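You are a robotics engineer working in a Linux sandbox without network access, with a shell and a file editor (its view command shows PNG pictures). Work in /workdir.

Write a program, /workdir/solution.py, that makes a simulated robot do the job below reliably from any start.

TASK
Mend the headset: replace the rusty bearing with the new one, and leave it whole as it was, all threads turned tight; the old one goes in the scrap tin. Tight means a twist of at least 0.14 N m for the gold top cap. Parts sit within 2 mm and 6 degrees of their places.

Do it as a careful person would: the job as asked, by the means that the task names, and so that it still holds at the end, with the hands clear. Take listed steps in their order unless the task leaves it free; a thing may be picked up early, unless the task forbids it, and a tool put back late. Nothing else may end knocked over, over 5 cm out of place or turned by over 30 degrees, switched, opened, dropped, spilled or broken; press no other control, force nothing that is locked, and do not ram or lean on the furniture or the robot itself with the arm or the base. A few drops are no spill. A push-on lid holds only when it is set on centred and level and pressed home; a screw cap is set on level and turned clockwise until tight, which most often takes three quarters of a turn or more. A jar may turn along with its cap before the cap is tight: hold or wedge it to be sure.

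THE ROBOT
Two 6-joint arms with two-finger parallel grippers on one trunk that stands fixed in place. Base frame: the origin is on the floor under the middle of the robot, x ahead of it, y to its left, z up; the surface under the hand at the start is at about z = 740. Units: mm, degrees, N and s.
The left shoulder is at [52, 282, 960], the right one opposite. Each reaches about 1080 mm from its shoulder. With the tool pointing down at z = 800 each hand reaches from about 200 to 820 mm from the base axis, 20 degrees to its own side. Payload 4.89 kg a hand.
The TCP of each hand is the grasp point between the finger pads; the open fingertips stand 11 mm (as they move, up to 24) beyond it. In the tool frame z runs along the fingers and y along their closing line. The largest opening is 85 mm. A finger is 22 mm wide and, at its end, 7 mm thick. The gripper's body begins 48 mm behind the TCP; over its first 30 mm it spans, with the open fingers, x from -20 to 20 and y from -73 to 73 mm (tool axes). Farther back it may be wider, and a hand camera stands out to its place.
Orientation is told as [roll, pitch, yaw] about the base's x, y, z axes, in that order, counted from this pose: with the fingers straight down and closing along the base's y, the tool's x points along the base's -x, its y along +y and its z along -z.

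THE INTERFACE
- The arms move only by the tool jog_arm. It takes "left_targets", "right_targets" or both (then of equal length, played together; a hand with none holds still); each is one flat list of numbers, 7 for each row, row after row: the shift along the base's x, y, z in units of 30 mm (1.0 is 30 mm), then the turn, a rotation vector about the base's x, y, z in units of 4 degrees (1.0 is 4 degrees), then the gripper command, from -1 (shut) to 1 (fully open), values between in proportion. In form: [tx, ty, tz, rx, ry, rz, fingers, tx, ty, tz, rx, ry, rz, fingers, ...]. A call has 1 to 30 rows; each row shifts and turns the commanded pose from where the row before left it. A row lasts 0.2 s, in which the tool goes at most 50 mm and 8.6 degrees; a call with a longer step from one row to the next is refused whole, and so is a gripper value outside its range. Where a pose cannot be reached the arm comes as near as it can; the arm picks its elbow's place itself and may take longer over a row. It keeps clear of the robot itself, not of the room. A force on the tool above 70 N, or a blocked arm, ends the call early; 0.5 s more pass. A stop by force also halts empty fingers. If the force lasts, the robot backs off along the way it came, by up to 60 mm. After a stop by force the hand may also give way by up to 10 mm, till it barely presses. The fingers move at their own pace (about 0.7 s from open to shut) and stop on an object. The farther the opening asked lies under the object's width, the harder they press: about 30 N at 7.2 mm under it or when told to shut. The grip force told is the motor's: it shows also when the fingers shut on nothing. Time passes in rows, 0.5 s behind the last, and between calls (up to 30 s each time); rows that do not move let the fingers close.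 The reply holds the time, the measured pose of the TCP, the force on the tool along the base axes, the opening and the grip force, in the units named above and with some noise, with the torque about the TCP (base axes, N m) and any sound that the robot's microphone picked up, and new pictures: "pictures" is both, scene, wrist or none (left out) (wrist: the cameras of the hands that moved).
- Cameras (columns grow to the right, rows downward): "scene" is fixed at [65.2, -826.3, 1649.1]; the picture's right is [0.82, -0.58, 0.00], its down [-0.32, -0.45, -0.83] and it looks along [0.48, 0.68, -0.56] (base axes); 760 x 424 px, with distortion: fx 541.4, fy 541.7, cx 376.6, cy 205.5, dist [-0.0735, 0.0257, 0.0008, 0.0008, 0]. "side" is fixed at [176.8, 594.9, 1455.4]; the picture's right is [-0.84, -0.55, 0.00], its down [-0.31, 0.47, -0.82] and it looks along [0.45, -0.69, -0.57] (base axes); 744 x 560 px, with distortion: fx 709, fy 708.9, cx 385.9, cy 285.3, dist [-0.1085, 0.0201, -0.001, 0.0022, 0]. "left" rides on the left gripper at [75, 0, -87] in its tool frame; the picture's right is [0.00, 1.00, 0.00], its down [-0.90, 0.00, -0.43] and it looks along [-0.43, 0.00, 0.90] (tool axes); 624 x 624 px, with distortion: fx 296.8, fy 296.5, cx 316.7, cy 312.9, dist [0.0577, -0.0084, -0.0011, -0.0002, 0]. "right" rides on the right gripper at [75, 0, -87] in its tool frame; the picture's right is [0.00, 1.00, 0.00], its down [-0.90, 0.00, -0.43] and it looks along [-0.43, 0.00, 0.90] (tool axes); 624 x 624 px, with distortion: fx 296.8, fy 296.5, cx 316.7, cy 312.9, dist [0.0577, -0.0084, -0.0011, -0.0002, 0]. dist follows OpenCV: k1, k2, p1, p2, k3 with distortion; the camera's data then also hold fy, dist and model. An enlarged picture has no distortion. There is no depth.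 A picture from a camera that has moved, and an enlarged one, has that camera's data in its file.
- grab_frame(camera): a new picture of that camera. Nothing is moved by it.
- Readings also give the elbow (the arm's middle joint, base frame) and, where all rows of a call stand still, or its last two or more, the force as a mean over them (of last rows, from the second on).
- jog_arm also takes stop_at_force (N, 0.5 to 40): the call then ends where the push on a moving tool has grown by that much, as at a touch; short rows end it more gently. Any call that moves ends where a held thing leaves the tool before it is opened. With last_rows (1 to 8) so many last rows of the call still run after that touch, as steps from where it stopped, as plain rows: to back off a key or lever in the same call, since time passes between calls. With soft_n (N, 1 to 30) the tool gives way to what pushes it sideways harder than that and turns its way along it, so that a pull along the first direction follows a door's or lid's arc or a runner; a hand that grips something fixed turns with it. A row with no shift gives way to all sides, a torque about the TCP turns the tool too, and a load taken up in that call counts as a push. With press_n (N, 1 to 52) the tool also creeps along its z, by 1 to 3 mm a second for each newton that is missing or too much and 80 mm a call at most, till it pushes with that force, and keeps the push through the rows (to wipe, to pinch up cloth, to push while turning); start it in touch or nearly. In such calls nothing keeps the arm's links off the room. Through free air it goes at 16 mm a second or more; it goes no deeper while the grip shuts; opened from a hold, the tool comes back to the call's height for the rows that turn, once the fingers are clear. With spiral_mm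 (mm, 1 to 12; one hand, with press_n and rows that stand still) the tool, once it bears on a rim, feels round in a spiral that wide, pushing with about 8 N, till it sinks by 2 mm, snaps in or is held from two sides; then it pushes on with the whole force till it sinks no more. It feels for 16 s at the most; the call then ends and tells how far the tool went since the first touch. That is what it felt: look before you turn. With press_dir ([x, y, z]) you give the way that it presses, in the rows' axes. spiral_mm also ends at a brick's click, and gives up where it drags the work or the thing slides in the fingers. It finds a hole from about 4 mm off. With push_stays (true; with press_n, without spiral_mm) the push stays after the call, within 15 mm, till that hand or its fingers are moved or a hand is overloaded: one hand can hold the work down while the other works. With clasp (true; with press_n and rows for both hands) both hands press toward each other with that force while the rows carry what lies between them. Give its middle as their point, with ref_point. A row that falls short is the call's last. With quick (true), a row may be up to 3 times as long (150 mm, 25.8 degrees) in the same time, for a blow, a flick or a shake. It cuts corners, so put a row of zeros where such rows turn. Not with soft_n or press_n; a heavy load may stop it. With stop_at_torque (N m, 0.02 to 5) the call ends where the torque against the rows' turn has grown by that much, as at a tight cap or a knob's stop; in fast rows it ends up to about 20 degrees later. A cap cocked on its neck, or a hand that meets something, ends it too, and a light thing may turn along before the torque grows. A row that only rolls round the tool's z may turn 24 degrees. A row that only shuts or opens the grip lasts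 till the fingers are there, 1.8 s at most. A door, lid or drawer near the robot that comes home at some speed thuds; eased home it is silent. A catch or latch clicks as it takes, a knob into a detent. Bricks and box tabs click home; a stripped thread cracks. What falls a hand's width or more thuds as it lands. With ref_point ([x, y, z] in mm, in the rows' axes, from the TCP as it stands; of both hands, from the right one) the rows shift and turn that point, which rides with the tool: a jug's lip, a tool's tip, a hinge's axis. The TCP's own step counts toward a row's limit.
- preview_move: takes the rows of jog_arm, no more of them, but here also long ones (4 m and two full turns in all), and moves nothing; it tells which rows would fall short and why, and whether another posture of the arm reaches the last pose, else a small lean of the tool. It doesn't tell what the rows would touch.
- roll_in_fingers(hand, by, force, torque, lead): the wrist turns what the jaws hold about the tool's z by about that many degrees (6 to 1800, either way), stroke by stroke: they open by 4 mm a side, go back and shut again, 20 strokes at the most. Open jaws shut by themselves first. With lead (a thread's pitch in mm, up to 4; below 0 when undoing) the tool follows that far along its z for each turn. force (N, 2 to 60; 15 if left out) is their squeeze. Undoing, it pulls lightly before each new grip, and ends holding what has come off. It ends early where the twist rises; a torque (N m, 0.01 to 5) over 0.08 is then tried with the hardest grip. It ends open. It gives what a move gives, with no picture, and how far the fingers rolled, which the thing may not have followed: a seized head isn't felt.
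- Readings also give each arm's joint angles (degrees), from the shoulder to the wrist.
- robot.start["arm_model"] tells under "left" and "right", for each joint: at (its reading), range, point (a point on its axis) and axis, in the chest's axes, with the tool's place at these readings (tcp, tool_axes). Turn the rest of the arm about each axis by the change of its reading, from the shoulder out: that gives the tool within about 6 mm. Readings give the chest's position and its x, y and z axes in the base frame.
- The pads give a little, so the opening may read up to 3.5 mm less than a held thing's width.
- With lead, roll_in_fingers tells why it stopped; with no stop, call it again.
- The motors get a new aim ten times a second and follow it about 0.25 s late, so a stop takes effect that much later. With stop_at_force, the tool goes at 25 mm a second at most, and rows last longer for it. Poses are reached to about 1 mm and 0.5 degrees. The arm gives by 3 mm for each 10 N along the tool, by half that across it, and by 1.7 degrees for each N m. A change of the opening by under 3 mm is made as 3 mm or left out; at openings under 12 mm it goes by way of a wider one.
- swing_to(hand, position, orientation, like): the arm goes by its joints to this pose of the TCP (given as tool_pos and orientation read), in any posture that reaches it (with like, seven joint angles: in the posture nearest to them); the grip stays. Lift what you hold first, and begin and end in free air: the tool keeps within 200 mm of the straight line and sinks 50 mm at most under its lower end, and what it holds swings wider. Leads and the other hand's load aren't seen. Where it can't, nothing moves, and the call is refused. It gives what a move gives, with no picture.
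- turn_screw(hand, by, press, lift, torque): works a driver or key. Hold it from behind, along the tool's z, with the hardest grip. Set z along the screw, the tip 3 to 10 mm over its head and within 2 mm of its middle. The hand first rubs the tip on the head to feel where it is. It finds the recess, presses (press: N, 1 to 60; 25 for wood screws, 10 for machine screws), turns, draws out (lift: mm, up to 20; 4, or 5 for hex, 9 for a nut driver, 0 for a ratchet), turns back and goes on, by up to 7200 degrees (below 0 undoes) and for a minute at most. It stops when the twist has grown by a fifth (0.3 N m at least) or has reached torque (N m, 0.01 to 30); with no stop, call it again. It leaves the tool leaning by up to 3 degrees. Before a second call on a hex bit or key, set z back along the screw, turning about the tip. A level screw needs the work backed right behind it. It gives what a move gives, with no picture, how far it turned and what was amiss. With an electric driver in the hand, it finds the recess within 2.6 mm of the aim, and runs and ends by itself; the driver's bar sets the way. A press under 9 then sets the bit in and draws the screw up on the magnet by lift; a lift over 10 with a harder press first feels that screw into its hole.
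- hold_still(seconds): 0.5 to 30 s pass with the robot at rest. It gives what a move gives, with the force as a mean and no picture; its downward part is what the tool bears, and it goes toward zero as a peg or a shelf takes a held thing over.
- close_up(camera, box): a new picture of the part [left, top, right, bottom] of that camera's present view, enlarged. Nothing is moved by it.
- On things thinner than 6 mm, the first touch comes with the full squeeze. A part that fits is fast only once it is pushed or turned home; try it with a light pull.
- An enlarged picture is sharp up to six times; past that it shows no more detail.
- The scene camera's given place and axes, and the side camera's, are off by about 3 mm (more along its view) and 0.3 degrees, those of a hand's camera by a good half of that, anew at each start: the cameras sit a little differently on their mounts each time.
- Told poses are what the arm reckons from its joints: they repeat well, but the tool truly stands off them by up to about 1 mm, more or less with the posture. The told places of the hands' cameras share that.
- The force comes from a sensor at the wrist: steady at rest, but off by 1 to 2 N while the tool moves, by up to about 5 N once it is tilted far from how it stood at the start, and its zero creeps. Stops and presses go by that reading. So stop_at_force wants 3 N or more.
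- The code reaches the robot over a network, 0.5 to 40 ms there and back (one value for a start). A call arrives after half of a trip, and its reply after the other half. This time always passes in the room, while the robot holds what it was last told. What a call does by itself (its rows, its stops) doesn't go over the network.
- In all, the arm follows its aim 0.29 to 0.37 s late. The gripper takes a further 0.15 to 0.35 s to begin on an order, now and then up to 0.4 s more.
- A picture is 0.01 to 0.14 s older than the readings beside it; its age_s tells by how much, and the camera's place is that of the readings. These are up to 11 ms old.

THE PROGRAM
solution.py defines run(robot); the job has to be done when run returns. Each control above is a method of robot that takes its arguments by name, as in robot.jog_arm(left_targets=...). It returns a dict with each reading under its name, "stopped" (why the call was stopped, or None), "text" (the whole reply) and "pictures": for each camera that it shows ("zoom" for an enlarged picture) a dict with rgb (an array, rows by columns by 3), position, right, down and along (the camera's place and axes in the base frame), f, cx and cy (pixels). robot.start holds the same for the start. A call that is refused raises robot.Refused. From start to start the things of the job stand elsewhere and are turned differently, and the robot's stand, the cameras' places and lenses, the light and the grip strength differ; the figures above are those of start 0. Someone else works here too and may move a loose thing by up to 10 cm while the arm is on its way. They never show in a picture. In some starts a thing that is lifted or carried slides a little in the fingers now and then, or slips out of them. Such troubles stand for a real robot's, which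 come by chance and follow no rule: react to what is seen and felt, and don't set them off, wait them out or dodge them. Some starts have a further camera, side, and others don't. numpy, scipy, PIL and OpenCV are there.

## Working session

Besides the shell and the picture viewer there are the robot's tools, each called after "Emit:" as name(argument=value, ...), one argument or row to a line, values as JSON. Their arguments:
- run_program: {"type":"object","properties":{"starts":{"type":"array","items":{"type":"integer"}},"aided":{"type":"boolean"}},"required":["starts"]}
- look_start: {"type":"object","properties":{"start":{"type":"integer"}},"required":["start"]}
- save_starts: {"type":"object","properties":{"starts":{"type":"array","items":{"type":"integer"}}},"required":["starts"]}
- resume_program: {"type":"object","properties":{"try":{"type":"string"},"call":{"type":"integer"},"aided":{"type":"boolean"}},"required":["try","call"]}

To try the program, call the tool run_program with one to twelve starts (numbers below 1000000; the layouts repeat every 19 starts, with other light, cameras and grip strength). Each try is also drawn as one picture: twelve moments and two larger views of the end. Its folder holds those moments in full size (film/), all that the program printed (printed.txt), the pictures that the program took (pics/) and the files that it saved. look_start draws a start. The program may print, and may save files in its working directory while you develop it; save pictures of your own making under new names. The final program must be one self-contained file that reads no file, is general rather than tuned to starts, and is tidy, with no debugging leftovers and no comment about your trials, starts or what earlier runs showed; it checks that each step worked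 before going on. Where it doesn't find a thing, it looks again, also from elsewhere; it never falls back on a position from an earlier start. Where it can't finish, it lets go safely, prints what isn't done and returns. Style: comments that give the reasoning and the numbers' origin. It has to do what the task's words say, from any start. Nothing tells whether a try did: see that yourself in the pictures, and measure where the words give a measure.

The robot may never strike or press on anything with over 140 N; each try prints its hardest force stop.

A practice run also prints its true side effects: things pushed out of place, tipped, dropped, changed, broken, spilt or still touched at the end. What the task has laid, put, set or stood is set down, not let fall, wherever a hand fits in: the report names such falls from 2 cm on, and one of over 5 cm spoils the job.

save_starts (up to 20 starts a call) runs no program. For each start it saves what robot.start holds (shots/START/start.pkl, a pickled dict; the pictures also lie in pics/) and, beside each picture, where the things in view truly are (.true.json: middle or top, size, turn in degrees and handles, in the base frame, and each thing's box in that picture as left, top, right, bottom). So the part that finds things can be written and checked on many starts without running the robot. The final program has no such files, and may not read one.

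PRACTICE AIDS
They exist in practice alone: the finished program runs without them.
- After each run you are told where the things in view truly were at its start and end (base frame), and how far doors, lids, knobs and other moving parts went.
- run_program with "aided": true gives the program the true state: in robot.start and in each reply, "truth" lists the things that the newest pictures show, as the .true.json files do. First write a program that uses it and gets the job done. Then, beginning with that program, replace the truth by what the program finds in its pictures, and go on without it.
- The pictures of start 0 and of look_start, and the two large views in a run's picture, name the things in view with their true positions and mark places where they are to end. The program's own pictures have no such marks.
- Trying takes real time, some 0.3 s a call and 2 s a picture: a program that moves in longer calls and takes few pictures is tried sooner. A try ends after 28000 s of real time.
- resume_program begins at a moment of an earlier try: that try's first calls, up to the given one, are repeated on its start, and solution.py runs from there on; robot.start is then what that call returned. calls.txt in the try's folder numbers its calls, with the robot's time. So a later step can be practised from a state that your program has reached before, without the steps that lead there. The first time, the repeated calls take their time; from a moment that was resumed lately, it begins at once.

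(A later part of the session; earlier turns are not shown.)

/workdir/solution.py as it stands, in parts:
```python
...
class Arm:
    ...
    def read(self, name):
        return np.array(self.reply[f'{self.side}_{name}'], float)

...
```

```bash
cd /workdir && sed -n 420,820p main.py
```

```text
            pose = pose.shifted(turn(self.bearing(pose.place)).apply(-2 * AHEAD))
        return pose

    def play(self, rows, **options):
        """Run rows of (shift in mm, turn in degrees); returns whether they were stopped."""
        for first in range(0, len(rows), 30):
            targets = []
            for row in rows[first:first + 30]:
                targets += [*(row / (30, 30, 30, 4, 4, 4)).tolist(), self.fingers]
                self.aim = Pose(self.aim.place + row[:3], Rotation.from_rotvec(row[3:], degrees=True) * self.aim.attitude)
            self.reply = self.robot.jog_arm(**{f'{self.side}_targets': targets}, **options)
            stopped, error = self.reply['stopped'], self.pose.place - self.aim.place
            if stopped or 'press_n' in options or np.linalg.norm(error) > 8 or angle(self.pose, self.aim) > 2:
                self.aim = self.pose
            elif np.linalg.norm(self.read('contact_force')) < 2.5:
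                # The joints stick, so each move ends some 0.3 mm off by chance: believe only a part of the error.
                self.aim = self.aim.shifted(0.4 * error)
            if self.load and (self.opening < self.load - 4 or 'left the tool' in (stopped or '')):
                self.load = None
                raise Slipped
            if stopped:
                return True
        return False

    def rest(self, rows=2, **options):
        return self.play([np.zeros(6)] * rows, **options)

    def move(self, *goals, step=40, **options):
        """Go through the poses on straight lines, turning whichever way keeps the last joint in range."""
        def coordinates(pose, wound=0):
            middle = self.bearing(pose.place) + wound
            lean = (pose.attitude * turn(-pose.yaw)).as_rotvec(degrees=True)
            return np.r_[pose.place, lean, middle + wrap(pose.yaw - middle)]

        last, start, rows = self.aim, coordinates(self.aim, self.wound), []
        for goal in goals:
            # Sticking joints overshoot a turn of under half a degree, so it is left out.
            end = coordinates(goal) if angle(goal, last) > 0.5 else np.r_[goal.place, start[3:]]
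            way = np.abs(end - start)
            count = max(np.linalg.norm(way[:3]) / step, (np.linalg.norm(way[3:6]) + way[6]) / 8)
            for at in np.linspace(start, end, int(count) + 2)[1:]:
                pose = Pose(at[:3], Rotation.from_rotvec(at[3:6], degrees=True) * turn(at[6]))
                rows.append(np.r_[pose.place - last.place, (pose.attitude * last.attitude.inv()).as_rotvec(degrees=True)])
                last = pose
            start = end
        return self.play(rows, **options)

    def shift(self, by, **options):
        return self.move(self.aim.shifted(by), **options)

    def feel_down(self, expected, beyond, force=4):
        """Sink till something is touched: briskly to 5 mm over the expected height, then at 7 mm a second."""
        pose = self.aim
        if pose.place[2] > expected + 6 and self.move(pose.at_height(expected + 5), step=5, stop_at_force=force + 4):
            return True
        return self.move(pose.at_height(expected - beyond), step=1.5, stop_at_force=force)

    def roll(self, degrees, pitch=0.0, step=23.9, **options):
        """Turn about the vertical, rising or sinking with a thread of that pitch."""
        count = int(abs(degrees) / step) + 1
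        return self.play([np.r_[0, 0, pitch / 360, 0, 0, 1] * degrees / count] * count, **options)

    def wind_to(self, degrees):
        self.roll(degrees - self.wound)

    def open_to(self, opening):
        self.load = None
        fingers = opening / 42.5 - 1
        if fingers != self.fingers:
            self.fingers = fingers
            self.rest(1)

    def grip(self, width):
        self.open_to(0)
        if not -4 < self.opening - width < 3:   # the pads give by up to 3.5 mm
            raise Slipped
        self.load = self.opening

    def view(self, picture, hidden=()):
        hand = self.pose
        return View(picture, hand * self.mount, self.wood, [*map(hand.apply, hand_outline(self.opening)), *hidden])

    def look(self, hidden=()):
        return self.view(self.robot.grab_frame(camera=self.side)['pictures'][self.side], hidden)

    def look_at(self, place, radius, hidden=()):
        """An enlarged view of that much room round a place."""
        camera = Camera(self.lens, self.pose * self.mount)
        half = np.clip(1.2 * radius * camera.pixels_per_mm(place), 52, min(self.size) / 2)
        middle = np.clip(camera.project(place), half, np.subtract(self.size, half))
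        reply = self.robot.close_up(camera=self.side, box=[int(edge) for edge in (*(middle - half), *(middle + half))])
        return self.view(reply['pictures']['zoom'], hidden)


# ----------------------------------------------------------------------------------------- the job

ATTEMPTS = 12   # setting a tumbled stem right can take four
HOVER = 45   # the hand looks at a part from this far back; it also clears the tin's 28 mm walls


class Job:
    def __init__(self, robot):
        self.arms = [Arm(robot, side) for side in ('left', 'right')]
        self.arm = None
        self.foot = None      # where the steerer's axis meets the bench
        self.heading = 0.0    # the stem's yaw as it was found
        self.stack = [RUSTY, COVER, SLEEVE, STEM, CAP]
        self.loose = {}       # the last known pose of each part that is neither fitted nor held
        self.tin = None
        self.plan = None      # a view of the bench in front of the headset, and its bare pixels
        self.spots = []       # bare places on the bench
        self.grip = None      # the held part's pose in the hand
        self.misses = []      # (place, hand's yaw) of grasps that failed
        self.tumbled = set()  # parts that have slipped, and so may lie any way up

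    @property
    def bench(self):
        return self.foot[2]

    @property
    def facing(self):
        """The hand's yaw at the headset: the jaws close across the stem, the camera is on the robot's side."""
        return wrap(2 * self.heading) / 2

    @property
    def stack_top(self):
        return self.stack[-1].seat + self.stack[-1].half if self.stack else TUBE_TOP

    def seated(self, part):
        return Pose(self.foot + part.seat * UP, turn(self.heading))

    def on_axis(self, tip_height, opening):
        """The hand over the steerer, its fingertips that high over the bench."""
        return Pose(self.foot + (tip_height + fingertip(opening)) * UP, turn(self.facing))

    def tip_height(self):
        return self.arm.pose.place[2] - fingertip(self.arm.opening) - self.bench

    # ---- keeping clear

    def known_bodies(self, but=None):
        """The headset and the loose parts, as convex bodies."""
        poses = {**{part: self.seated(part) for part in self.stack}, **self.loose}
        return [self.foot + discs((TUBE_RADIUS, 0), (TUBE_RADIUS, TUBE_TOP)),
                self.foot + discs((STEERER_WIDTH / 2 + 1, TUBE_TOP), (STEERER_WIDTH / 2 + 1, STEERER_TOP + 1))] + [
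            pose.apply(1.08 * body) for part, pose in poses.items() if part is not but for body in part.shape.bodies]

    def obstacles(self, but=None):
        """Rows of (x, y, top, radius): posts standing on the bench that fill all that is known."""
        posts = [(*(body.min(0) + body.max(0))[:2] / 2, body[:, 2].max(), np.hypot(*np.ptp(body, axis=0)[:2]) / 2.6)
                 for body in self.known_bodies(but)]
        if self.tin:
            corners = self.tin.apply(TIN_WALLS)
            posts += [(*point, 3) for a, b in zip(corners, np.roll(corners, 1, 0)) for point in np.linspace(a, b, 16)]
        return np.array(posts)

    def is_bare(self, place):
        view, bare = self.plan
        patch = np.r_[place[:2], self.bench] + discs(*((radius, 0) for radius in range(4, 44, 3)))
        return view.sample(bare, patch[None]).mean() > 0.97

    def choose(self, part, options, room):
        """Of (cost, hand pose, opening, ...), the cheapest that is in reach and leaves `room` round the hand."""
        arm, posts, best, least = self.arm, self.obstacles(but=part), None, 300
        load = np.c_[self.grip.apply(part.shape.points), 0 * part.shape.points[:, 0]][::6] if arm.load else np.empty((0, 4))
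        for cost, hand, opening, *more in sorted(options, key=lambda option: option[0]):
            if cost >= least:
                break
            # Leaning by more than 45 degrees brings the hand's body down to the height of the pegs.
            if (abs(wrap(hand.yaw - arm.bearing(hand.place))) > 145 or arm.wrist_height(hand) < self.bench + 95
                    or hand.tilt > 46 and not self.is_bare(hand.apply(100 * UP))):
                continue
            way = (hand, hand.shifted(HOVER * hand.axis))
            balls = np.vstack([hand_balls(opening), load])
            gaps = np.array([pose.apply(balls[:, :3]) for pose in way])[:, :, None] - posts[:, :3]
            beside, above = np.hypot(gaps[..., 0], gaps[..., 1]) - posts[:, 3], gaps[..., 2]
            clearance = (np.maximum(beside, above) - balls[:, 3:]).min()
            reach = min(map(arm.spare_reach, way))
            cost += 2 * max(0, room - clearance) + 20 * max(0, 2 - clearance) + 40 * max(0, 4 - reach)
            if cost < least:
                best, least = (hand, opening, *more), cost
        if best is None:
            raise Failure(f'the hand cannot get at the {part.name}')
        return best

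    def travel(self, goal, part=None):
        """Go up, across and down, with the fingers and any held part passing 10 mm over the headset."""
        arm, start = self.arm, self.arm.aim
        hang = fingertip(0)
        if part:
            hang = max([hang] + [hand.place[2] - self.lowest(part, hand) for hand in (start, goal)])
        cruise = self.bench + max(self.stack_top, STEERER_TOP) + 10 + hang
        via = [pose.at_height(cruise) for pose in (start, goal) if pose.place[2] < cruise]
        if apart(start.place, goal.place) < 8 and angle(start, goal) < 8:
            via = []
        if arm.move(*map(arm.within_reach, via + [goal])):
            raise Failure('the arm met something on its way')

    def lowest(self, part, hand):
        """The height of the held part's lowest point."""
        solid = np.vstack([part.shape.points, discs((3 if part is CAP else 16, -part.half))])
        return (hand * self.grip).apply(solid)[:, 2].min()

    # ---- finding things

    def lookouts(self):
        """Views of the bench: those of the start, then from farther and farther out with the hands tipped ahead."""
        for arm in self.arms:
            yield arm, arm.view(arm.robot.start['pictures'][arm.side])
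        for x, y in ((420, 330), (600, 250), (450, 600)):
            for arm in self.arms:
                arm.move(Pose((x, np.copysign(y, arm.shoulder[1]), 1180), turn(-20, LEFT)))
                yield arm, arm.look()

    def find_headset(self):
        """The cap is the gold disc that has a green tube under it."""
        for arm, view in self.lookouts():
            for place in view.patches(CAP.shape, np.array([650, 0, BENCH + CAP.seat]), 700)[:6]:
                cap, agreement = fit(view, CAP.shape, Pose(place), 'xy')
                foot = cap.place - CAP.seat * UP
                if agreement > RECOGNISED and view.share('stand', foot + discs((15, 0), (30, 0), (12, 50))) > 0.2:
                    self.foot = foot
                    return
        raise Failure('the headset is nowhere to be seen')

    def engage(self, places):
        """Work with the arm that has most reach to spare at these places; the other stands aside."""
        self.arm, idle = sorted(self.arms, key=lambda arm: -min(arm.spare_reach(Pose(place)) for place in places))
        for arm in (idle, self.arm):
            if arm.aim.place[2] < self.bench + 300:
                arm.move(arm.within_reach(arm.aim.at_height(self.bench + 310)))
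        idle.move(Pose((380, np.copysign(560, idle.shoulder[1]), 1200)))

    def stations(self, place):
        """Wide views of a place from several sides, so that the headset cannot hide the same spot in all."""
        for offset in ((-20, 0), (-20, -140), (-20, 140), (-170, 0), (90, 0)):
            self.travel(Pose(np.r_[place[:2] + offset, self.bench + 310]))
            yield self.arm.look(self.known_bodies())

    def survey(self):
        """Find the stem's heading, bare bench, the tin and the new bearing; then settle which arm works."""
        self.engage([self.on_axis(self.stack_top, 0).place])
        self.travel(Pose(self.foot + (-110, 0, 310)))
        view = self.arm.look_at(self.seated(STEM).place, 110)
        cap, _ = fit(view, CAP.shape, self.seated(CAP), 'xy')
        self.foot = cap.place - CAP.seat * UP
        stem, agreement = best_fit(view, STEM.shape, [Pose(self.seated(STEM).place, turn(yaw))
                                                      for yaw in range(0, 360, 30)], 'c')
        if agreement < RECOGNISED:
            raise Failure('the stem is not on the headset')
        self.heading = stem.yaw
        self.find_spots(self.arm.look())
        self.find_tin(self.foot)
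        self.loose[NEW] = self.find(NEW, self.foot)
        # The hand may lean for the tin, which gains it some 90 mm.
        self.engage([self.on_axis(self.stack_top + 10, 0).place, self.loose[NEW].place + 60 * UP,
                     self.tin.place + turn(direction(self.tin.place)).apply(-90 * AHEAD)])

    def find_spots(self, view):
        """Bare bench is wood or mat without the sharp edges that peg boards of the same wood have."""
        light = view.tones[..., 2]
        edges = np.abs(light - cv2.GaussianBlur(light, (0, 0), 4)) > 0.15
        self.plan = view, view.mask('bench') * ~edges
        self.spots = list(filter(self.is_bare, (self.foot + turn(bearing).apply(radius * AHEAD)
                                                for radius in (150, 190, 230) for bearing in range(90, 271, 15))))
        if len(self.spots) < 4:
            raise Failure('there is no bare bench to lay the parts on')

    def see_tin(self, place):
        view = self.arm.look_at(place, 110)
        tin, agreement = best_fit(view, TIN, [Pose(np.r_[place[:2], self.bench], turn(yaw))
                                              for yaw in range(0, 180, 45)], 'xyc')
        if agreement > 0.92:   # a red cloth of about its size comes up to 0.88
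            self.tin = tin
        return agreement > 0.92

    def find_tin(self, near):
        for view in self.stations(near):
            if any(self.see_tin(place) for place in view.patches(TIN, np.r_[near[:2], self.bench + 14], 330)[:3]):
                return
        raise Failure('the scrap tin is nowhere to be seen')

    def recognise(self, part, place):
        """The pose of a part that lies about here, and the agreement: each way it can rest is tried."""
        view = self.arm.look_at(place, part.shape.radius + 25, self.known_bodies(but=part))
        fits = []
        for tilt, height in part.rests:
            for yaw in range(0, 360, 45) if tilt % 180 or part is STEM else (0,):
                attitude = turn(yaw) * turn(tilt, AHEAD)
                shape = part.shown(Pose(place, attitude))
                pose, agreement = fit(view, shape, Pose(place - attitude.apply(shape.middle), attitude), 'xyzc')
                if abs(pose.place[2] - self.bench - height) < 3:   # on the bench, whose height is known better
                    pose, agreement = fit(view, shape, pose.at_height(self.bench + height), 'xyc')
                fits.append((agreement - 0.02 * (tilt > 0), pose))
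        agreement, pose = max(fits, key=lambda found: found[0])
        propped, better = fit(view, part.shown(pose), pose, 'xyzabc')
        if better > agreement + 0.05:
            pose, agreement = propped, better
        # Nothing lies in the bench, nor higher than the pegs unless it is on top of the headset.
        height = pose.apply(part.shape.points)[:, 2].min() - self.bench
        return pose, agreement * (-6 < height < 45 or apart(pose.place, self.foot) < 25)

    def tell_stem_side(self, pose):
        """Both sides of the stem have the same outline: only its bolts' heads tell which is up."""
        camera = self.arm.mount.place * (1, 1, 0)
        self.travel(Pose(np.r_[pose.apply(70 * AHEAD)[:2], self.bench + 230] - camera))
        view = self.arm.look_at(pose.apply(21 * AHEAD), 30)
        upright, flipped = (view.share('steel', pose.apply(BOLT_HEADS * (1, side, 1))) for side in (1, -1))
        return pose * Pose((0, 0, 0), turn(180 * (flipped > upright), AHEAD))

    def search(self, part, near):
        """Poses at which the part may lie. Like parts of other jobs stand farther off, so near comes first."""
        for within, needed in ((220, RECOGNISED), (450, 0.85)):
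            for view in self.stations(near):
                for place in view.patches(part.shape, np.r_[near[:2], self.bench + 2 * part.half], within)[:4]:
                    pose, agreement = self.recognise(part, place)
                    if agreement > needed:
                        yield pose

    def find(self, part, near):
        for pose in self.search(part, near):
            return pose
        raise Failure(f'the {part.name} is nowhere to be seen')

    def locate(self, part):
        """Hover over a loose part and return its pose, checked from close by."""
        def guesses():
            yield last_seen
            yield from self.search(part, last_seen.place)

        last_seen = self.loose.pop(part)
        for guess in guesses():
            for _ in range(3):
                hand, opening, _ = self.plan_grasp(part, guess)
                self.arm.open_to(opening)
                self.travel(hand.shifted(HOVER * hand.axis))
                pose, agreement = self.recognise(part, guess.apply(part.shape.middle))
                if agreement < RECOGNISED:
                    break
                if np.linalg.norm(pose.place - guess.place) < 6:
                    unsure = part is STEM and part in self.tumbled and pose.tilt < 45
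                    return self.tell_stem_side(pose) if unsure else pose
                guess = pose
        raise Failure(f'the {part.name} is nowhere to be seen')

    def gauge_headset(self):
        """Find the steerer's axis and the bench's height as the arm itself reckons them.

        A camera that sits off its told place shifts the cap one way in the first view and the other way
        after half a turn of the hand. That gives both the axis and the camera's place.
        """
        arm, sightings = self.arm, []
        arm.open_to(0)
        self.travel(self.on_axis(self.stack_top + 16, 0))
        for wound in (180 - STROKE / 2, -STROKE / 2):
            arm.open_to(CAP.width + 12)
            arm.wind_to(wound)
            arm.rest()
            cap, agreement = fit(arm.look_at(self.seated(CAP).place, 50), CAP.shape, self.seated(CAP), 'xyz')
            if agreement < 0.85:
                raise Failure('the cap does not look as it should')
            sightings.append((cap.place, arm.pose.matrix))
            if len(sightings) == 1:
                self.foot = cap.place - CAP.seat * UP
                self.foot[2] += self.feel_cap()
        height = self.seated(CAP).place[2]
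        solution = np.linalg.lstsq(np.vstack([np.c_[AHEAD, LEFT, -axes] for _, axes in sightings]),
                                   np.concatenate([place - height * UP for place, _ in sightings]), rcond=None)[0]
        self.foot[:2] = solution[:2]
        arm.mount = arm.mount.shifted(solution[2:])

    def feel_cap(self):
        """How far the cap's top stands over its proper height, felt with shut fingers."""
        arm = self.arm
        above = Pose(self.on_axis(self.stack_top + 14, 0).place, arm.aim.attitude)
        arm.move(arm.within_reach(above))
        arm.open_to(0)
        if not arm.feel_down(above.place[2] - 14, 8):
            raise Failure('the cap is not where it was seen')
        excess = self.tip_height() + TOUCH_GIVE - self.stack_top
        arm.move(arm.within_reach(above))
        return excess

    # ---- taking and laying down

    def plan_grasp(self, part, pose):
        """The jaws close level and square to the part's axis; the hand leans with that axis as far as it can.

        A stem that is not upright is taken by its arm, with the hand swayed so that it can roll the stem over.
        """
        up, ways = pose.axis, [(0, part.hold, LEVEL)]
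        if part is STEM:
            along = pose.matrix[:, 0]
            yaws, up = direction(along) + np.array([0, 180]), np.cross(along, np.cross(UP, along))
            ways = ways + [(25, STEM_ARM, LEVEL)] if pose.tilt < 45 else [(0, STEM_ARM, turn(20, along)),
                                                                          (25, STEM_ARM, LEVEL)]
        elif np.hypot(*up[:2]) > 0.15:
            yaws = direction(up) + np.array([0, 180])
        else:
            yaws = self.facing + np.arange(0, 360, 15)
        options = []
```

```bash
cd /workdir && sed -n 820,1250p main.py; cat footer.py; cat mk.sh; cat exp2.py
```

```text
        options = []
        for (extra, hold, sway), yaw in product(ways, yaws):
            middle, axis = pose.apply(hold.middle), turn(-yaw).apply(up)
            square = (direction((axis[2], axis[0])) + 135) % 360 - 135   # upside down counts as leaning far up
            extra += abs(wrap(yaw - self.facing)) / 30 + sum(30 * np.cos(np.radians(yaw - missed)) ** 4
                                                             for place, missed in self.misses if apart(place, middle) < 15)
            # With the camera lower than at -30 degrees it could not check the part.
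            for lean in {np.clip(square, -30, LEANS[1]), *range(-30, LEANS[1] + 1, 15)}:
                attitude, slope = sway * turn(yaw) * turn(lean, LEFT), abs(np.sin(np.radians(lean)))
                tips = middle - attitude.apply((hold.depth + 5 * slope) * UP)
                tips[2] = max(tips[2], self.bench + 0.8 + 11 * slope)   # a finger is 22 mm wide
                hand = Pose(tips + attitude.apply(fingertip(hold.width) * UP), attitude)
                options += [(extra + abs(square - lean) / 2 + (14 - slack) / 2, hand, hold.width + slack, hold)
                            for slack in (14, 7)]
        return self.choose(part, options, room=8)

    def pick_up(self, part):
        arm, pose = self.arm, self.locate(part)
        hand, opening, hold = self.plan_grasp(part, pose)
        middle = pose.apply(hold.middle)
        arm.open_to(opening)
        self.travel(hand.shifted(HOVER * hand.axis))
        if arm.move(hand.shifted((hold.depth + 22) * hand.axis), step=6, stop_at_force=8) \
                or arm.move(hand, step=3, stop_at_force=5):   # a fingertip has met something
            arm.shift(1.5 * hand.axis)
        self.misses.append((middle, hand.yaw))
        if arm.pose.inv().apply(middle)[2] < -fingertip(hold.width) - 1:
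            raise Slipped
        arm.grip(hold.width)
        self.misses.pop()
        self.grip = arm.pose.inv() * pose
        self.grip = self.grip.shifted(-self.grip.apply(hold.middle) * LEFT)   # the jaws centre it
        arm.shift(HOVER * UP, step=15)

    def take_off(self, part):
        """Draw the top part of the stack up off the steerer."""
        arm = self.arm
        if part is CAP:
            self.unscrew()
        else:
            arm.open_to(part.width + 12)
            self.travel(self.on_axis(max(self.stack_top, STEERER_TOP) + 10, part.width))
            arm.move(self.on_axis(self.stack_top + 6, part.width))
            if part.seat == TUBE_TOP:   # only 4 mm of a bearing stand out: feel for the tube's rim round it
                arm.open_to(part.width + 3.5)
                if not arm.feel_down(self.on_axis(TUBE_TOP, arm.opening).place[2], 5) or self.tip_height() > TUBE_TOP + 1.5:
                    raise Failure(f'the fingers do not get round the {part.name}')
                arm.shift(0.5 * UP)
            else:
                arm.move(self.on_axis(part.seat + part.bite, part.width))
            arm.grip(part.width)
            self.grip = Pose((self.seated(part).place[2] - arm.pose.place[2]) * UP, turn(self.heading - self.facing))
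        self.stack.remove(part)
        rise = self.bench + max(self.stack_top, STEERER_TOP) + 8 - self.lowest(part, arm.pose)
        if arm.shift(rise * UP, step=12):
            raise Failure(f'the {part.name} sticks on the steerer')

    def check_grip(self, part):
        """Measure how the part sits in the fingers, which leave it free along x and z and about y."""
        hand = self.arm.pose
        held = hand * self.grip
        view = self.arm.look_at(held.apply(part.shape.middle), part.shape.radius + 25)
        pose, agreement = fit(view, part.shown(held), held, 'xzbc' if part is STEM else 'xzb', hand.attitude)
        if agreement > RECOGNISED:
            self.grip = hand.inv() * pose
        return agreement > RECOGNISED

    def plan_release(self, part, places, opening, room):
        """Of (cost, place), where and how the hand can best stand its part upright.

        If the hand cannot lean that far, it brings the part past its tipping point and lets it settle.
        """
        sway, level, _ = Rotation.align_vectors([UP], [self.grip.axis])[0].as_rotvec(degrees=True)
        sway = np.clip(sway, -SWAY, SWAY) * (abs(sway) > 30)
        level *= abs(level) > 4   # less than this is within the camera's error
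        spin = direction(self.grip.matrix[:, 0]) - self.heading if part is STEM else -self.facing
        options = []
        for yaw in self.facing + np.arange(0, 360, 15):
            for lean in np.unique(np.clip(np.clip(level, *LEANS) + np.arange(-40, 41, 10), *LEANS)):
                hand = Pose((0, 0, 0), turn(yaw) * turn(sway, AHEAD) * turn(lean, LEFT))
                offset = np.r_[(hand * self.grip).place[:2], self.lowest(part, hand)]
                cost = abs(lean - np.clip(level, *LEANS)) * (5 if abs(level) > 90 else 1) + abs(wrap(yaw + spin)) / 10
                options += [(cost + extra, hand.shifted(place - offset), opening) for extra, place in places]
        return self.choose(part, options, room)[0]

    def set_down(self, part, hand, opening):
        """Lower the part by touch and let go, unless it meets something well above the expected height."""
        arm = self.arm
        self.travel(hand.shifted(HOVER * UP), part)
        if not arm.feel_down(hand.place[2], 12) or arm.pose.place[2] > hand.place[2] + 12:
            arm.move(hand.shifted(HOVER * UP))
            return False
        self.loose[part] = arm.pose * self.grip
        arm.open_to(opening)
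        arm.shift(HOVER * hand.axis, step=15)
        return True

    def lay_aside(self, part):
        opening = self.arm.load + 10
        while self.spots:
            places = [((apart(spot, self.foot) + (spot - self.foot)[0] / 2) / 20, spot) for spot in self.spots]
            hand = self.plan_release(part, places, opening, room=30)
            if self.set_down(part, hand, opening):
                return True
            self.spots = [spot for spot in self.spots if apart(spot, hand.place) > 50]
        raise Failure(f'there is no room to lay the {part.name} down')

    def scrap(self, part):
        """Set the part on the tin's floor. The fingers open only a little there, or they would wedge in it."""
        opening = part.width + 5
        for _ in range(ATTEMPTS):
            aim = self.tin.place
            hand = self.plan_release(part, [(0, aim + TIN_FLOOR * UP)], opening, room=12)
            self.travel(self.arm.within_reach(hand.shifted(150 * UP)), part)
            if not self.see_tin(aim):
                self.find_tin(aim)
            if apart(self.tin.place, aim) < 4 and self.set_down(part, hand, opening):
                self.travel(self.arm.within_reach(hand.shifted(150 * UP)))
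                if not self.see_tin(aim):
                    self.find_tin(aim)
                return (np.abs(self.tin.inv().apply(self.loose[part].place)) < TIN_WALLS[2] - 10).all()
        raise Failure('the tin does not stay where it was seen')

    # ---- fitting

    def press_stack(self, expected):
        """Straddle the steerer with the fingertips, press down what is on it, and return the height of its top.

        A ring that is cocked is touched on its high side first, which levels it.
        """
        # As deep down as a bearing, the knuckles need more room to pass the steerer's top.
        arm, opening = self.arm, STEERER_WIDTH + (2.6 if expected > TUBE_TOP + 8 else 7.5)
        self.travel(self.on_axis(max(self.tip_height(), expected + 12), opening))
        arm.open_to(opening)
        for force in (8, 16, 24):
            arm.feel_down(self.on_axis(expected, opening).place[2], expected - self.stack_top + force / 2, force)
            height = self.tip_height() + TOUCH_GIVE
            if height < expected + 1.5:
                break
        arm.shift(6 * UP)
        return height

    def bring_over(self, part):
        """Hold the part just over the steerer; returns the hand's pose, or None if the part sits askew in it.

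        The grip is checked beside the steerer, whose grey top would otherwise blend with the part.
        """
        arm = self.arm

        def over(shift):
            attitude = turn(self.heading - self.grip.yaw if part is STEM else self.facing)
            top = self.foot + (max(self.stack_top, STEERER_TOP) + 5 + part.half) * UP
            return Pose(top + shift - attitude.apply(self.grip.place), attitude)

        def square():
            return (self.grip.tilt < 6 and abs(self.grip.place[0]) < (2 if part is CAP else 4)
                    and abs(wrap(over(0).yaw - arm.bearing(self.foot))) < 145)

        if square():
            side = turn(self.facing).apply(LEFT)
            self.travel(over(np.copysign(60, side @ (arm.shoulder - self.foot)) * side + 5 * UP), part)
            if self.check_grip(part) and square():
                arm.move(over(0))
                return over(0)
        self.lay_aside(part)
        return None

    def slide_on(self, part):
        """Slide a part down the steerer to its seat, and check that it is there."""
        arm, hand = self.arm, self.bring_over(part)
        if hand is None:
            return False
        # A bearing is let go when the fingertips reach the tube's rim.
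        home = max(self.seated(part).place[2] - self.grip.place[2], self.on_axis(TUBE_TOP, part.width).place[2])
        if arm.move(hand.shifted(-12 * UP), step=2, stop_at_force=6):
            arm.rest(3, press_n=10, spiral_mm=5)   # it bears on the steerer's rim: feel round for the bore
        for _ in range(3):
            if home + 2.5 < arm.pose.place[2] < hand.place[2] - 9:
                arm.feel_down(home, 9, force=22)
        if arm.pose.place[2] > home + 4:
            arm.move(arm.aim.at_height(hand.place[2] + 3), step=12)
            self.lay_aside(part)
            return False
        arm.open_to(part.width + 10)
        top = part.seat + part.half
        excess = self.press_stack(top) - top
        self.stack.append(part)
        return abs(excess) < 1.8 and (part is not STEM or self.align_stem())

    def stem_error(self):
        """How far the stem is turned from its heading at the start."""
        self.arm.open_to(85)
        self.travel(self.on_axis(self.stack_top + 40, 85))
        stem = self.seated(STEM)
        view = self.arm.look_at(stem.apply(STEM.shape.middle), 90)
        pose, agreement = best_fit(view, STEM.shape, [stem * Pose((0, 0, 0), turn(by)) for by in (0, -25, 25)], 'c')
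        if agreement < RECOGNISED:
            raise Failure('the stem does not look as it should')
        return wrap(pose.yaw - self.heading)

    def align_stem(self):
        arm = self.arm
        for _ in range(3):
            error = self.stem_error()
            if abs(error) < 2.5:
                return True
            arm.open_to(STEM.width + 12)
            arm.move(self.on_axis(STEM.seat + STEM.bite, STEM.width) * Pose((0, 0, 0), turn(error)))
            arm.grip(STEM.width)
            arm.roll(-error, step=3)
            arm.open_to(STEM.width + 12)
        return False

    # ---- the cap's thread

    def regrip_cap(self, wound):
        """Take the cap anew with the wrist wound for a stroke."""
        arm = self.arm
        arm.open_to(CAP.width + 10)
        arm.wind_to(wound)
        arm.shift(self.on_axis(CAP_TIPS, CAP.width).place - arm.aim.place, step=10)
        arm.grip(CAP.width)

    def cap_is_caught(self):
        """Pull the cap 4 mm up; if the thread holds, the arm gives instead, with some 10 N."""
        arm = self.arm
        before = arm.pose.place[2]
        arm.shift(4 * UP)
        caught = arm.pose.place[2] < before + 2 or arm.read('contact_force')[2] < -6
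        arm.shift(-4 * UP)
        return caught

    def unscrew(self):
        arm = self.arm
        arm.open_to(CAP.width + 12)
        if apart(arm.pose.place, self.foot) > 5 or arm.pose.tilt > 1:
            self.travel(self.on_axis(self.stack_top + 10, CAP.width))
        for _ in range(9):
            self.regrip_cap(-STROKE / 2)
            arm.roll(30, PITCH, step=8)   # gently while it is tight
            arm.roll(STROKE - 30, PITCH)
            if not self.cap_is_caught():
                self.grip = Pose(-(CAP.bite + fingertip(CAP.width)) * UP)
                return
        raise Failure('the cap does not come off')

    def tighten(self):
        """Turn the held cap down till its twist is reached; returns whether it was."""
        arm = self.arm
        for stroke in range(9):
            # The twist builds up over the last 30 degrees, so these rows are short enough to stop in time.
            if arm.roll(-STROKE / 2 - arm.wound, PITCH, step=12, stop_at_torque=0.1):
                break
            if stroke == 0 and not self.cap_is_caught():
                return False
            self.regrip_cap(STROKE / 2)
        else:
            return False
        self.regrip_cap(max(arm.wound, -90))
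        arm.rest()
        slack = arm.read('wrist_torque')[2]
        for _ in range(16):
            arm.play([np.r_[0, 0, 0, 0, 0, -4], np.zeros(6), np.zeros(6)])
            twist = arm.read('wrist_torque')[2] - slack
            if abs(twist) > TIGHT_AIM:
                break
        return abs(twist) > TIGHT + 0.04

    def screw_on(self, part):
        arm, hand = self.arm, self.bring_over(part)
        if hand is None:
            return False
        arm.wind_to(STROKE / 2)
        # The thread begins 1 mm under the steerer's top.
        start = self.bench + STEERER_TOP - 1 + part.half - self.grip.place[2]
        arm.shift((self.foot - (arm.aim * self.grip).place) * (1, 1, 0))
        arm.feel_down(start, 5)
        arm.shift(-0.7 * UP)   # a light push, for the thread to catch
        self.stack.append(part)
        tight = self.tighten()
        arm.open_to(part.width + 10)
        return tight and abs(self.feel_cap()) < 1.8

    def check_stem(self):
        """Should the cap have dragged the stem round, slacken it, set the stem right and tighten again."""
        arm = self.arm
        for _ in range(3):
            if abs(self.stem_error()) < 4:
                return
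            self.regrip_cap(0)
            arm.roll(120, PITCH, step=8)
            arm.open_to(CAP.width + 10)
            self.align_stem()
            self.regrip_cap(STROKE / 2)
            if not self.tighten():
                raise Failure('the cap does not come tight')
        raise Failure('the stem does not stay on its heading')

    # ---- the whole

    def recover(self, part):
        """After a slip the part is either back on the steerer or lies about under the hand."""
        arm = self.arm
        place = arm.pose.place
        self.tumbled.add(part)
        self.loose.pop(part, None)
        if part in self.stack:
            self.stack.remove(part)
        arm.open_to(max(arm.opening, part.width + 7))
        arm.move(arm.within_reach(arm.aim.shifted(15 * arm.aim.axis)))
        arm.rest(5)   # till it has stopped rolling
        if apart(place, self.foot) < 100 and place[2] > self.bench + TUBE_TOP:
            self.travel(self.on_axis(max(self.stack_top, STEERER_TOP) + 25, 0))
            if self.press_stack(part.seat + part.half) > self.stack_top + 2:
                self.stack.append(part)
                if part is STEM:
                    self.align_stem()
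                return
        self.loose[part] = self.find(part, place)

    def carry(self, part, deliver):
        """Take a part from wherever it is and deliver it, afresh after any slip or failed check."""
        for _ in range(ATTEMPTS):
            try:
                (self.take_off if part in self.stack else self.pick_up)(part)
                self.check_grip(part)
                if deliver(part):
                    return
            except Slipped:
                self.recover(part)
        raise Failure(f'the {part.name} did not get there in {ATTEMPTS} attempts')

    def steps(self):
        def carrying(part, deliver):
            return lambda: self.carry(part, deliver)

        return [('find the headset', self.find_headset),
                ('find the tin and the new bearing', self.survey),
                ('measure the headset', self.gauge_headset),
                *((f'take off the {part.name}', carrying(part, self.lay_aside)) for part in (CAP, STEM, SLEEVE, COVER)),
                ('put the rusty bearing in the tin', carrying(RUSTY, self.scrap)),
                *((f'fit the {part.name}', carrying(part, self.slide_on)) for part in (NEW, COVER, SLEEVE, STEM)),
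                ('screw the cap tight', carrying(CAP, self.screw_on)),
                ('check the stem\'s heading', self.check_stem)]

    def withdraw(self):
        """Lower what is still held till it rests on something, let go, and take the hand clear."""
        arm = self.arm
        if arm is None:
            return
        try:
            if arm.load:
                arm.feel_down(self.bench + 40, 25)
        except Slipped:
            pass
        arm.open_to(min(arm.opening + 8, 85))
        arm.move(arm.within_reach(arm.aim.at_height(self.bench + 240)), step=20)
        arm.move(arm.within_reach(Pose(self.foot + (-150, 0, 330))))


def run(robot):
    job = Job(robot)
    steps = job.steps()
    try:
        while steps:
            steps[0][1]()
            steps.pop(0)
        print('The headset is mended and the rusty bearing is in the tin.')
    except (Failure, Slipped, robot.Refused) as trouble:
        print(f'Stopped: {trouble or "a part slipped"}. Not done: {"; ".join(name for name, _ in steps)}.')
    job.withdraw()


# ======== DEV FOOTER ========
import pickle as _pk, traceback as _tb, time as _time
np.set_printoptions(suppress=True, precision=1, linewidth=200)
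_S = dict(n=0, depth=0, t=0, truth=[], calls=0, fits=[])
_LOG = open('log.txt', 'w')
def _log(*a): print(f"{_S['t']:6.1f} c{_S['calls']:<4}" + ' ' * _S['depth'], *a, file=_LOG, flush=True)
def _fmt(x):
    if isinstance(x, Pose): return f'<{x.place} yaw{x.yaw:.1f} tilt{x.tilt:.1f}>'
    if isinstance(x, Part): return x.name
    if isinstance(x, Shape): return x.colour
    if isinstance(x, (tuple, list)): return '(' + ' '.join(_fmt(y) for y in x[:4]) + ')'
    if isinstance(x, (float, np.floating)): return f'{x:.2f}'
    if callable(x): return x.__name__
    if isinstance(x, View): return f'view{x.n}'
    return str(x)
_TN = {'gold top cap': 'gold top cap', 'stem': 'black stem', 'red sleeve': 'red steerer', 'bearing cover': 'bearing cover', 'rusty bearing': 'rusty', 'new bearing': 'new bearing'}
def _truth(part):
    for t in _S['truth']:
        if _TN[part.name] in t['name'] and 'centre' in t and t['centre'][2] != 774:
            c = np.array(t['centre'], float)
            if part is STEM: c = c + turn(t['yaw'] + 90).apply([32, 0, 0])
            return f"TRUE {c} yaw{t['yaw'] + 90} tilt{t['tilt']}"
    return ''
class _Robot:
    def __init__(s, r):
        s.r = r; s.start = dict(r.start); s.Refused = r.Refused
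        if not {'left', 'right'} <= set(s.start.get('pictures') or {}):
            s.start['pictures'] = {c: r.grab_frame(camera=c)['pictures'][c] for c in ('left', 'right')}
    def __getattr__(s, name):
        f = getattr(s.r, name)
        def g(**kw):
            rep = f(**kw); _S['calls'] += 1; _S['t'] = rep.get('time_s', _S['t'])
            if rep.get('pictures') and 'truth' in rep: _S['truth'] = rep['truth']
            if name == 'jog_arm':
                h = 'left' if 'left_targets' in kw else 'right'
                snd = [l for l in rep['text'].split('\n') if 'sound' in l or 'heard' in l or 'short' in l]
                opts = {k: v for k, v in kw.items() if 'targets' not in k}
                _log('  .', h[0], len(kw[h + '_targets']) // 7, opts or '', rep[h + '_tool_pos'], rep[h + '_orientation'], 'F', rep[h + '_contact_force'], 'Tz', rep[h + '_wrist_torque'][2], 'w', rep[h + '_gripper_width'], 'j6', rep[h + '_joint angles'][-1], ('STOP ' + rep['stopped'][:160]) if rep['stopped'] else '', *[x[:200] for x in snd])
            return rep
        return g
_vi = View.__init__
def _view_init(self, picture, pose, wood, hidden):
    _vi(self, picture, pose, wood, hidden); _S['n'] += 1; self.n = _S['n']
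    pic = {k: v for k, v in picture.items() if k != 'rgb'}; pic['png'] = cv2.imencode('.png', picture['rgb'])[1]
    _pk.dump(dict(pic=pic, place=pose.place, quat=pose.attitude.as_quat(), wood=wood, hidden=hidden, truth=_S['truth']), open(f'v{self.n:03d}.pkl', 'wb'))
View.__init__ = _view_init
_fit = fit
def fit(view, shape, pose, free, frame=LEVEL):
    r = _fit(view, shape, pose, free, frame)
    with open('fits.txt', 'a') as f: print(view.n, shape.colour, free, *np.round(r[0].place, 2), *np.round(r[0].attitude.as_quat(), 4), round(r[1], 3), file=f)
    _S['last'] = r
    return r
def _wrap(name):
    f = getattr(Job, name)
    def g(self, *a, **k):
        _log('>', name, *[_fmt(x) for x in a if not isinstance(x, list)]); _S['depth'] += 1
        try: r = f(self, *a, **k)
        except Exception as e:
            _S['depth'] -= 1; _log('<', name, 'RAISED', repr(e)); raise
        _S['depth'] -= 1; extra = ''
        if name == 'check_grip': extra = f"v{_S['n']} a{_S['last'][1]:.2f} grip {_fmt(self.grip)} abs {_fmt(self.arm.pose * self.grip)} {_truth(a[0])}"
        if name == 'recognise': extra = f"v{_S['n']} {_truth(a[0])}"
        if name == 'see_tin': extra = f"v{_S['n']} a{_S['last'][1]:.2f} {_fmt(self.tin)} " + str([(t.get('top') or t['centre'], t['yaw']) for t in _S['truth'] if 'scrap' in t['name']])
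        if name in ('find_headset', 'gauge_headset', 'survey'): extra = f'foot {self.foot} heading {self.heading:.1f} ' + (self.arm.side if self.arm else '')
        if name == 'find_spots': extra = f'{len(self.spots)} ' + ' '.join(str((s - self.foot)[:2].round().astype(int)) for s in self.spots)
        if name in ('stem_error', 'tell_stem_side'): extra = f"v{_S['n']} " + _truth(STEM)
        _log('<', name, _fmt(r) if r is not None else '', extra)
        return r
    g.__name__ = name
    setattr(Job, name, g)
for _n in 'find_headset survey find_spots see_tin find_tin recognise tell_stem_side find locate gauge_headset feel_cap plan_grasp pick_up take_off check_grip plan_release set_down lay_aside scrap press_stack bring_over slide_on stem_error align_stem cap_is_caught unscrew tighten screw_on check_stem recover carry withdraw'.split():
    if hasattr(Job, _n): _wrap(_n)
_run = run
def run(robot):
    try: _run(_Robot(robot))
    except Exception:
        _log(_tb.format_exc()); print(_tb.format_exc()[-900:])
    print('t', _S['t'], 'calls', _S['calls'], 'views', _S['n'], 'cpu', round(_time.process_time()))
#!/bin/bash
cat /workdir/main.py /workdir/footer.py "$@" > /workdir/solution.py

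def _setup(robot):
    job = Job(robot); arm = job.arm = job.arms[0]
    job.foot = np.array([854.7, 75.7, 739.8]); job.stack = []
    job.tin = Pose((927, -88, 740), turn(100))
    job.travel(Pose(job.foot + (-110, 0, 310)))
    job.find_spots(arm.look())
    job.loose = {COVER: Pose((654, 189, 745.5)), SLEEVE: Pose((724, 151, 747.5)), STEM: Pose((723, -1, 760)), CAP: Pose((663, 75, 749.5)), NEW: Pose((832, -7, 755))}
    return job
def _run(robot):
    job = _setup(robot); arm = job.arm
    real = job.locate; cg = job.check_grip
    for part in (COVER, CAP, STEM):
        job.locate = lambda p: real(p) * Pose(2 * p.hold.middle, turn(180, AHEAD))
        job.pick_up(part); job.lay_aside(part)
        job.locate = real
        job.tumbled.add(part)
        place = job.loose[part].place * (1, 1, 0) + (0, 0, 748)
        for yaw, h in ((0, 70), (90, 70), (0, 300)):
            job.travel(Pose(place + h * UP, turn(yaw)))
            job.recognise(part, place)
```

```bash
cd /workdir && ./mk.sh && python3 -c "import ast;ast.parse(open('solution.py').read())" && cat lg.sh && ls runs | tail -5
```

```text
#!/bin/bash
sed -E 's/the force on the tool changed by as much.*//; s/, /,/g; s/ +/ /g' "$1/log.txt" | cut -c1-${2:-170}
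013_start6
013_start7
014_start4
015_start4
016_start4
```

Emit:
run_program(
  starts=[4,15,0,20,26,27],
  aided=true,
)

```text
start 4: the program ran to its end; ended at 477 s after 290 calls; force stops 0; side effects: none; picture: runs/017_start4/film.png
truly, at the start (base frame, mm): green head tube middle [855.0, 75.0, 815.0], turned -90.0 degrees; new bearing middle [838.0, -37.0, 762.0], turned -90.0 degrees; black bearing cover middle [855.0, 75.0, 862.0], turned -90.0 degrees; red steerer sleeve middle [855.0, 75.0, 875.0], turned -90.0 degrees; short black stem middle [823.0, 75.0, 903.0], turned -90.0 degrees; gold top cap middle [855.0, 75.0, 924.0], turned -90.0 degrees; scrap tin top [927.0, -88.0, 744.0], turned -80.0 degrees; black cog spacer middle [825.0, 360.0, 761.0], turned -90.0 degrees
truly, at the end (base frame, mm): green head tube middle [855.0, 75.0, 815.0], turned -90.0 degrees; black bearing cover middle [855.0, 75.0, 862.0], turned -90.0 degrees; red steerer sleeve middle [855.0, 75.0, 875.0], turned -90.0 degrees; short black stem middle [823.0, 75.0, 903.0], turned -91.0 degrees; gold top cap middle [855.0, 75.0, 924.0], turned 133.0 degrees; rusty bearing middle [927.0, -87.0, 748.0], turned -76.0 degrees; scrap tin top [927.0, -88.0, 744.0], turned -80.0 degrees; scrap tin middle [927.0, -88.0, 754.0], turned -80.0 degrees; black cog spacer middle [825.0, 360.0, 761.0], turned -90.0 degrees
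The headset is mended and the rusty bearing is in the tin.
t 477.1 calls 290 views 40 cpu 22

start 15: the program ran to its end; ended at 479 s after 308 calls; force stops 0; side effects: none; picture: runs/017_start15/film.png
truly, at the start (base frame, mm): green head tube middle [555.0, -225.0, 815.0], turned -90.0 degrees; new bearing middle [538.0, -337.0, 762.0], turned -90.0 degrees; black bearing cover middle [555.0, -225.0, 862.0], turned -90.0 degrees; red steerer sleeve middle [555.0, -225.0, 875.0], turned -90.0 degrees; short black stem middle [523.0, -225.0, 903.0], turned -90.0 degrees; gold top cap middle [555.0, -225.0, 924.0], turned -90.0 degrees; scrap tin top [426.0, -217.0, 744.0], turned -129.0 degrees; black cog spacer middle [525.0, 60.0, 761.0], turned -90.0 degrees; black cog spacer middle [595.0, 60.0, 761.0], turned -90.0 degrees; black cog spacer middle [525.0, 130.0, 761.0], turned -90.0 degrees; gold base shim middle [595.0, 130.0, 761.0], turned -90.0 degrees; black cog spacer middle [665.0, 60.0, 761.0], turned -90.0 degrees; black cog spacer middle [525.0, 200.0, 761.0], turned -90.0 degrees; scrap tin middle [426.0, -217.0, 754.0], turned -129.0 degrees; black cog spacer middle [665.0, 130.0, 761.0], turned -90.0 degrees; black cog spacer middle [595.0, 200.0, 761.0], turned -90.0 degrees
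truly, at the end (base frame, mm): green head tube middle [555.0, -225.0, 815.0], turned -90.0 degrees; new bearing middle [555.0, -225.0, 855.0], turned -90.0 degrees; black bearing cover middle [555.0, -225.0, 862.0], turned -89.0 degrees; red steerer sleeve middle [555.0, -225.0, 875.0], turned -85.0 degrees; short black stem middle [523.0, -224.0, 903.0], turned -91.0 degrees; gold top cap middle [555.0, -225.0, 924.0], turned 121.0 degrees; rusty bearing middle [425.0, -215.0, 748.0], turned -90.0 degrees; scrap tin top [426.0, -217.0, 744.0], turned -129.0 degrees; scrap tin middle [426.0, -217.0, 754.0], turned -129.0 degrees; black cog spacer middle [525.0, 60.0, 761.0], turned -90.0 degrees
The headset is mended and the rusty bearing is in the tin.
t 478.7 calls 308 views 38 cpu 20

start 0: the program ran to its end; ended at 467 s after 292 calls; force stops 0; side effects: none; picture: runs/017_start0/film.png
truly, at the start (base frame, mm): green head tube middle [605.0, 25.0, 815.0], turned -90.0 degrees; new bearing middle [588.0, -87.0, 762.0], turned -90.0 degrees; black bearing cover middle [605.0, 25.0, 862.0], turned -90.0 degrees; red steerer sleeve middle [605.0, 25.0, 875.0], turned -90.0 degrees; short black stem middle [573.0, 25.0, 903.0], turned -90.0 degrees; gold top cap middle [605.0, 25.0, 924.0], turned -90.0 degrees; scrap tin top [678.0, -127.0, 744.0], turned -80.0 degrees; black cog spacer middle [575.0, 310.0, 761.0], turned -90.0 degrees
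truly, at the end (base frame, mm): green head tube middle [605.0, 25.0, 815.0], turned -90.0 degrees; new bearing middle [605.0, 25.0, 855.0], turned -89.0 degrees; black bearing cover middle [605.0, 25.0, 862.0], turned -89.0 degrees; red steerer sleeve middle [605.0, 25.0, 875.0], turned -89.0 degrees; short black stem middle [573.0, 25.0, 903.0], turned -90.0 degrees; gold top cap middle [605.0, 25.0, 924.0], turned 123.0 degrees; rusty bearing middle [677.0, -124.0, 748.0], turned -90.0 degrees; scrap tin top [678.0, -127.0, 744.0], turned -80.0 degrees; scrap tin middle [678.0, -127.0, 754.0], turned -80.0 degrees; black cog spacer middle [575.0, 310.0, 761.0], turned -90.0 degrees
The headset is mended and the rusty bearing is in the tin.
t 467.1 calls 292 views 37 cpu 21

start 20: the program ran to its end; ended at 502 s after 311 calls; force stops 1, the hardest at 70 N; side effects: none; picture: runs/017_start20/film.png
truly, at the start (base frame, mm): green head tube middle [905.0, -175.0, 815.0], turned -90.0 degrees; new bearing middle [888.0, -287.0, 762.0], turned -90.0 degrees; black bearing cover middle [905.0, -175.0, 862.0], turned -90.0 degrees; red steerer sleeve middle [905.0, -175.0, 875.0], turned -90.0 degrees; short black stem middle [873.0, -175.0, 903.0], turned -90.0 degrees; gold top cap middle [905.0, -175.0, 924.0], turned -90.0 degrees; scrap tin top [895.0, -381.0, 744.0], turned 19.0 degrees
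truly, at the end (base frame, mm): green head tube middle [905.0, -175.0, 815.0], turned -90.0 degrees; new bearing middle [905.0, -175.0, 855.0], turned -90.0 degrees; black bearing cover middle [905.0, -175.0, 862.0], turned -90.0 degrees; red steerer sleeve middle [905.0, -175.0, 875.0], turned -90.0 degrees; short black stem middle [873.0, -175.0, 903.0], turned -91.0 degrees; gold top cap middle [905.0, -175.0, 924.0], turned 71.0 degrees; rusty bearing middle [897.0, -380.0, 748.0], turned -135.0 degrees; scrap tin top [895.0, -381.0, 744.0], turned 19.0 degrees; scrap tin middle [895.0, -381.0, 754.0], turned 19.0 degrees; black cog spacer middle [875.0, 110.0, 761.0], turned -90.0 degrees
The headset is mended and the rusty bearing is in the tin.
t 502.0 calls 311 views 47 cpu 28

start 26: the program ran to its end; ended at 452 s after 275 calls; force stops 0; side effects: none; picture: runs/017_start26/film.png
truly, at the start (base frame, mm): green head tube middle [655.0, 375.0, 815.0], turned -90.0 degrees; new bearing middle [638.0, 263.0, 762.0], turned -90.0 degrees; black bearing cover middle [655.0, 375.0, 862.0], turned -90.0 degrees; red steerer sleeve middle [655.0, 375.0, 875.0], turned -90.0 degrees; short black stem middle [623.0, 375.0, 903.0], turned -90.0 degrees; gold top cap middle [655.0, 375.0, 924.0], turned -90.0 degrees; rusty bearing middle [655.0, 375.0, 855.0], turned -90.0 degrees; scrap tin top [683.0, 166.0, 744.0], turned -175.0 degrees; scrap tin middle [683.0, 166.0, 754.0], turned -175.0 degrees
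truly, at the end (base frame, mm): green head tube middle [655.0, 375.0, 815.0], turned -90.0 degrees; new bearing middle [655.0, 375.0, 855.0], turned -89.0 degrees; black bearing cover middle [655.0, 375.0, 862.0], turned -90.0 degrees; red steerer sleeve middle [655.0, 375.0, 875.0], turned -90.0 degrees; short black stem middle [623.0, 375.0, 903.0], turned -91.0 degrees; gold top cap middle [655.0, 375.0, 924.0], turned 119.0 degrees; rusty bearing middle [685.0, 168.0, 748.0], turned -135.0 degrees; scrap tin top [683.0, 166.0, 744.0], turned -175.0 degrees; scrap tin middle [683.0, 166.0, 754.0], turned -175.0 degrees; black cog spacer middle [625.0, 660.0, 761.0], turned -90.0 degrees
The headset is mended and the rusty bearing is in the tin.
t 451.9 calls 275 views 35 cpu 17

start 27: the program ran to its end; ended at 450 s after 276 calls; force stops 0; side effects: none; picture: runs/017_start27/film.png
truly, at the start (base frame, mm): green head tube middle [755.0, 275.0, 815.0], turned -90.0 degrees; new bearing middle [738.0, 163.0, 762.0], turned -90.0 degrees; black bearing cover middle [755.0, 275.0, 862.0], turned -90.0 degrees; red steerer sleeve middle [755.0, 275.0, 875.0], turned -90.0 degrees; short black stem middle [723.0, 275.0, 903.0], turned -90.0 degrees; gold top cap middle [755.0, 275.0, 924.0], turned -90.0 degrees; rusty bearing middle [755.0, 275.0, 855.0], turned -90.0 degrees; scrap tin top [825.0, 94.0, 744.0], turned -95.0 degrees; black cog spacer middle [725.0, 560.0, 761.0], turned -90.0 degrees; black cog spacer middle [725.0, 630.0, 761.0], turned -90.0 degrees
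truly, at the end (base frame, mm): green head tube middle [755.0, 275.0, 815.0], turned -90.0 degrees; new bearing middle [755.0, 275.0, 855.0], turned -90.0 degrees; black bearing cover middle [755.0, 275.0, 862.0], turned -90.0 degrees; red steerer sleeve middle [755.0, 275.0, 875.0], turned -90.0 degrees; short black stem middle [723.0, 275.0, 903.0], turned -91.0 degrees; gold top cap middle [755.0, 275.0, 924.0], turned 120.0 degrees; rusty bearing middle [824.0, 95.0, 748.0], turned -90.0 degrees; scrap tin top [825.0, 94.0, 744.0], turned -95.0 degrees; scrap tin middle [825.0, 94.0, 754.0], turned -95.0 degrees; black cog spacer middle [725.0, 560.0, 761.0], turned -90.0 degrees
The headset is mended and the rusty bearing is in the tin.
t 449.6 calls 276 views 35 cpu 18
```

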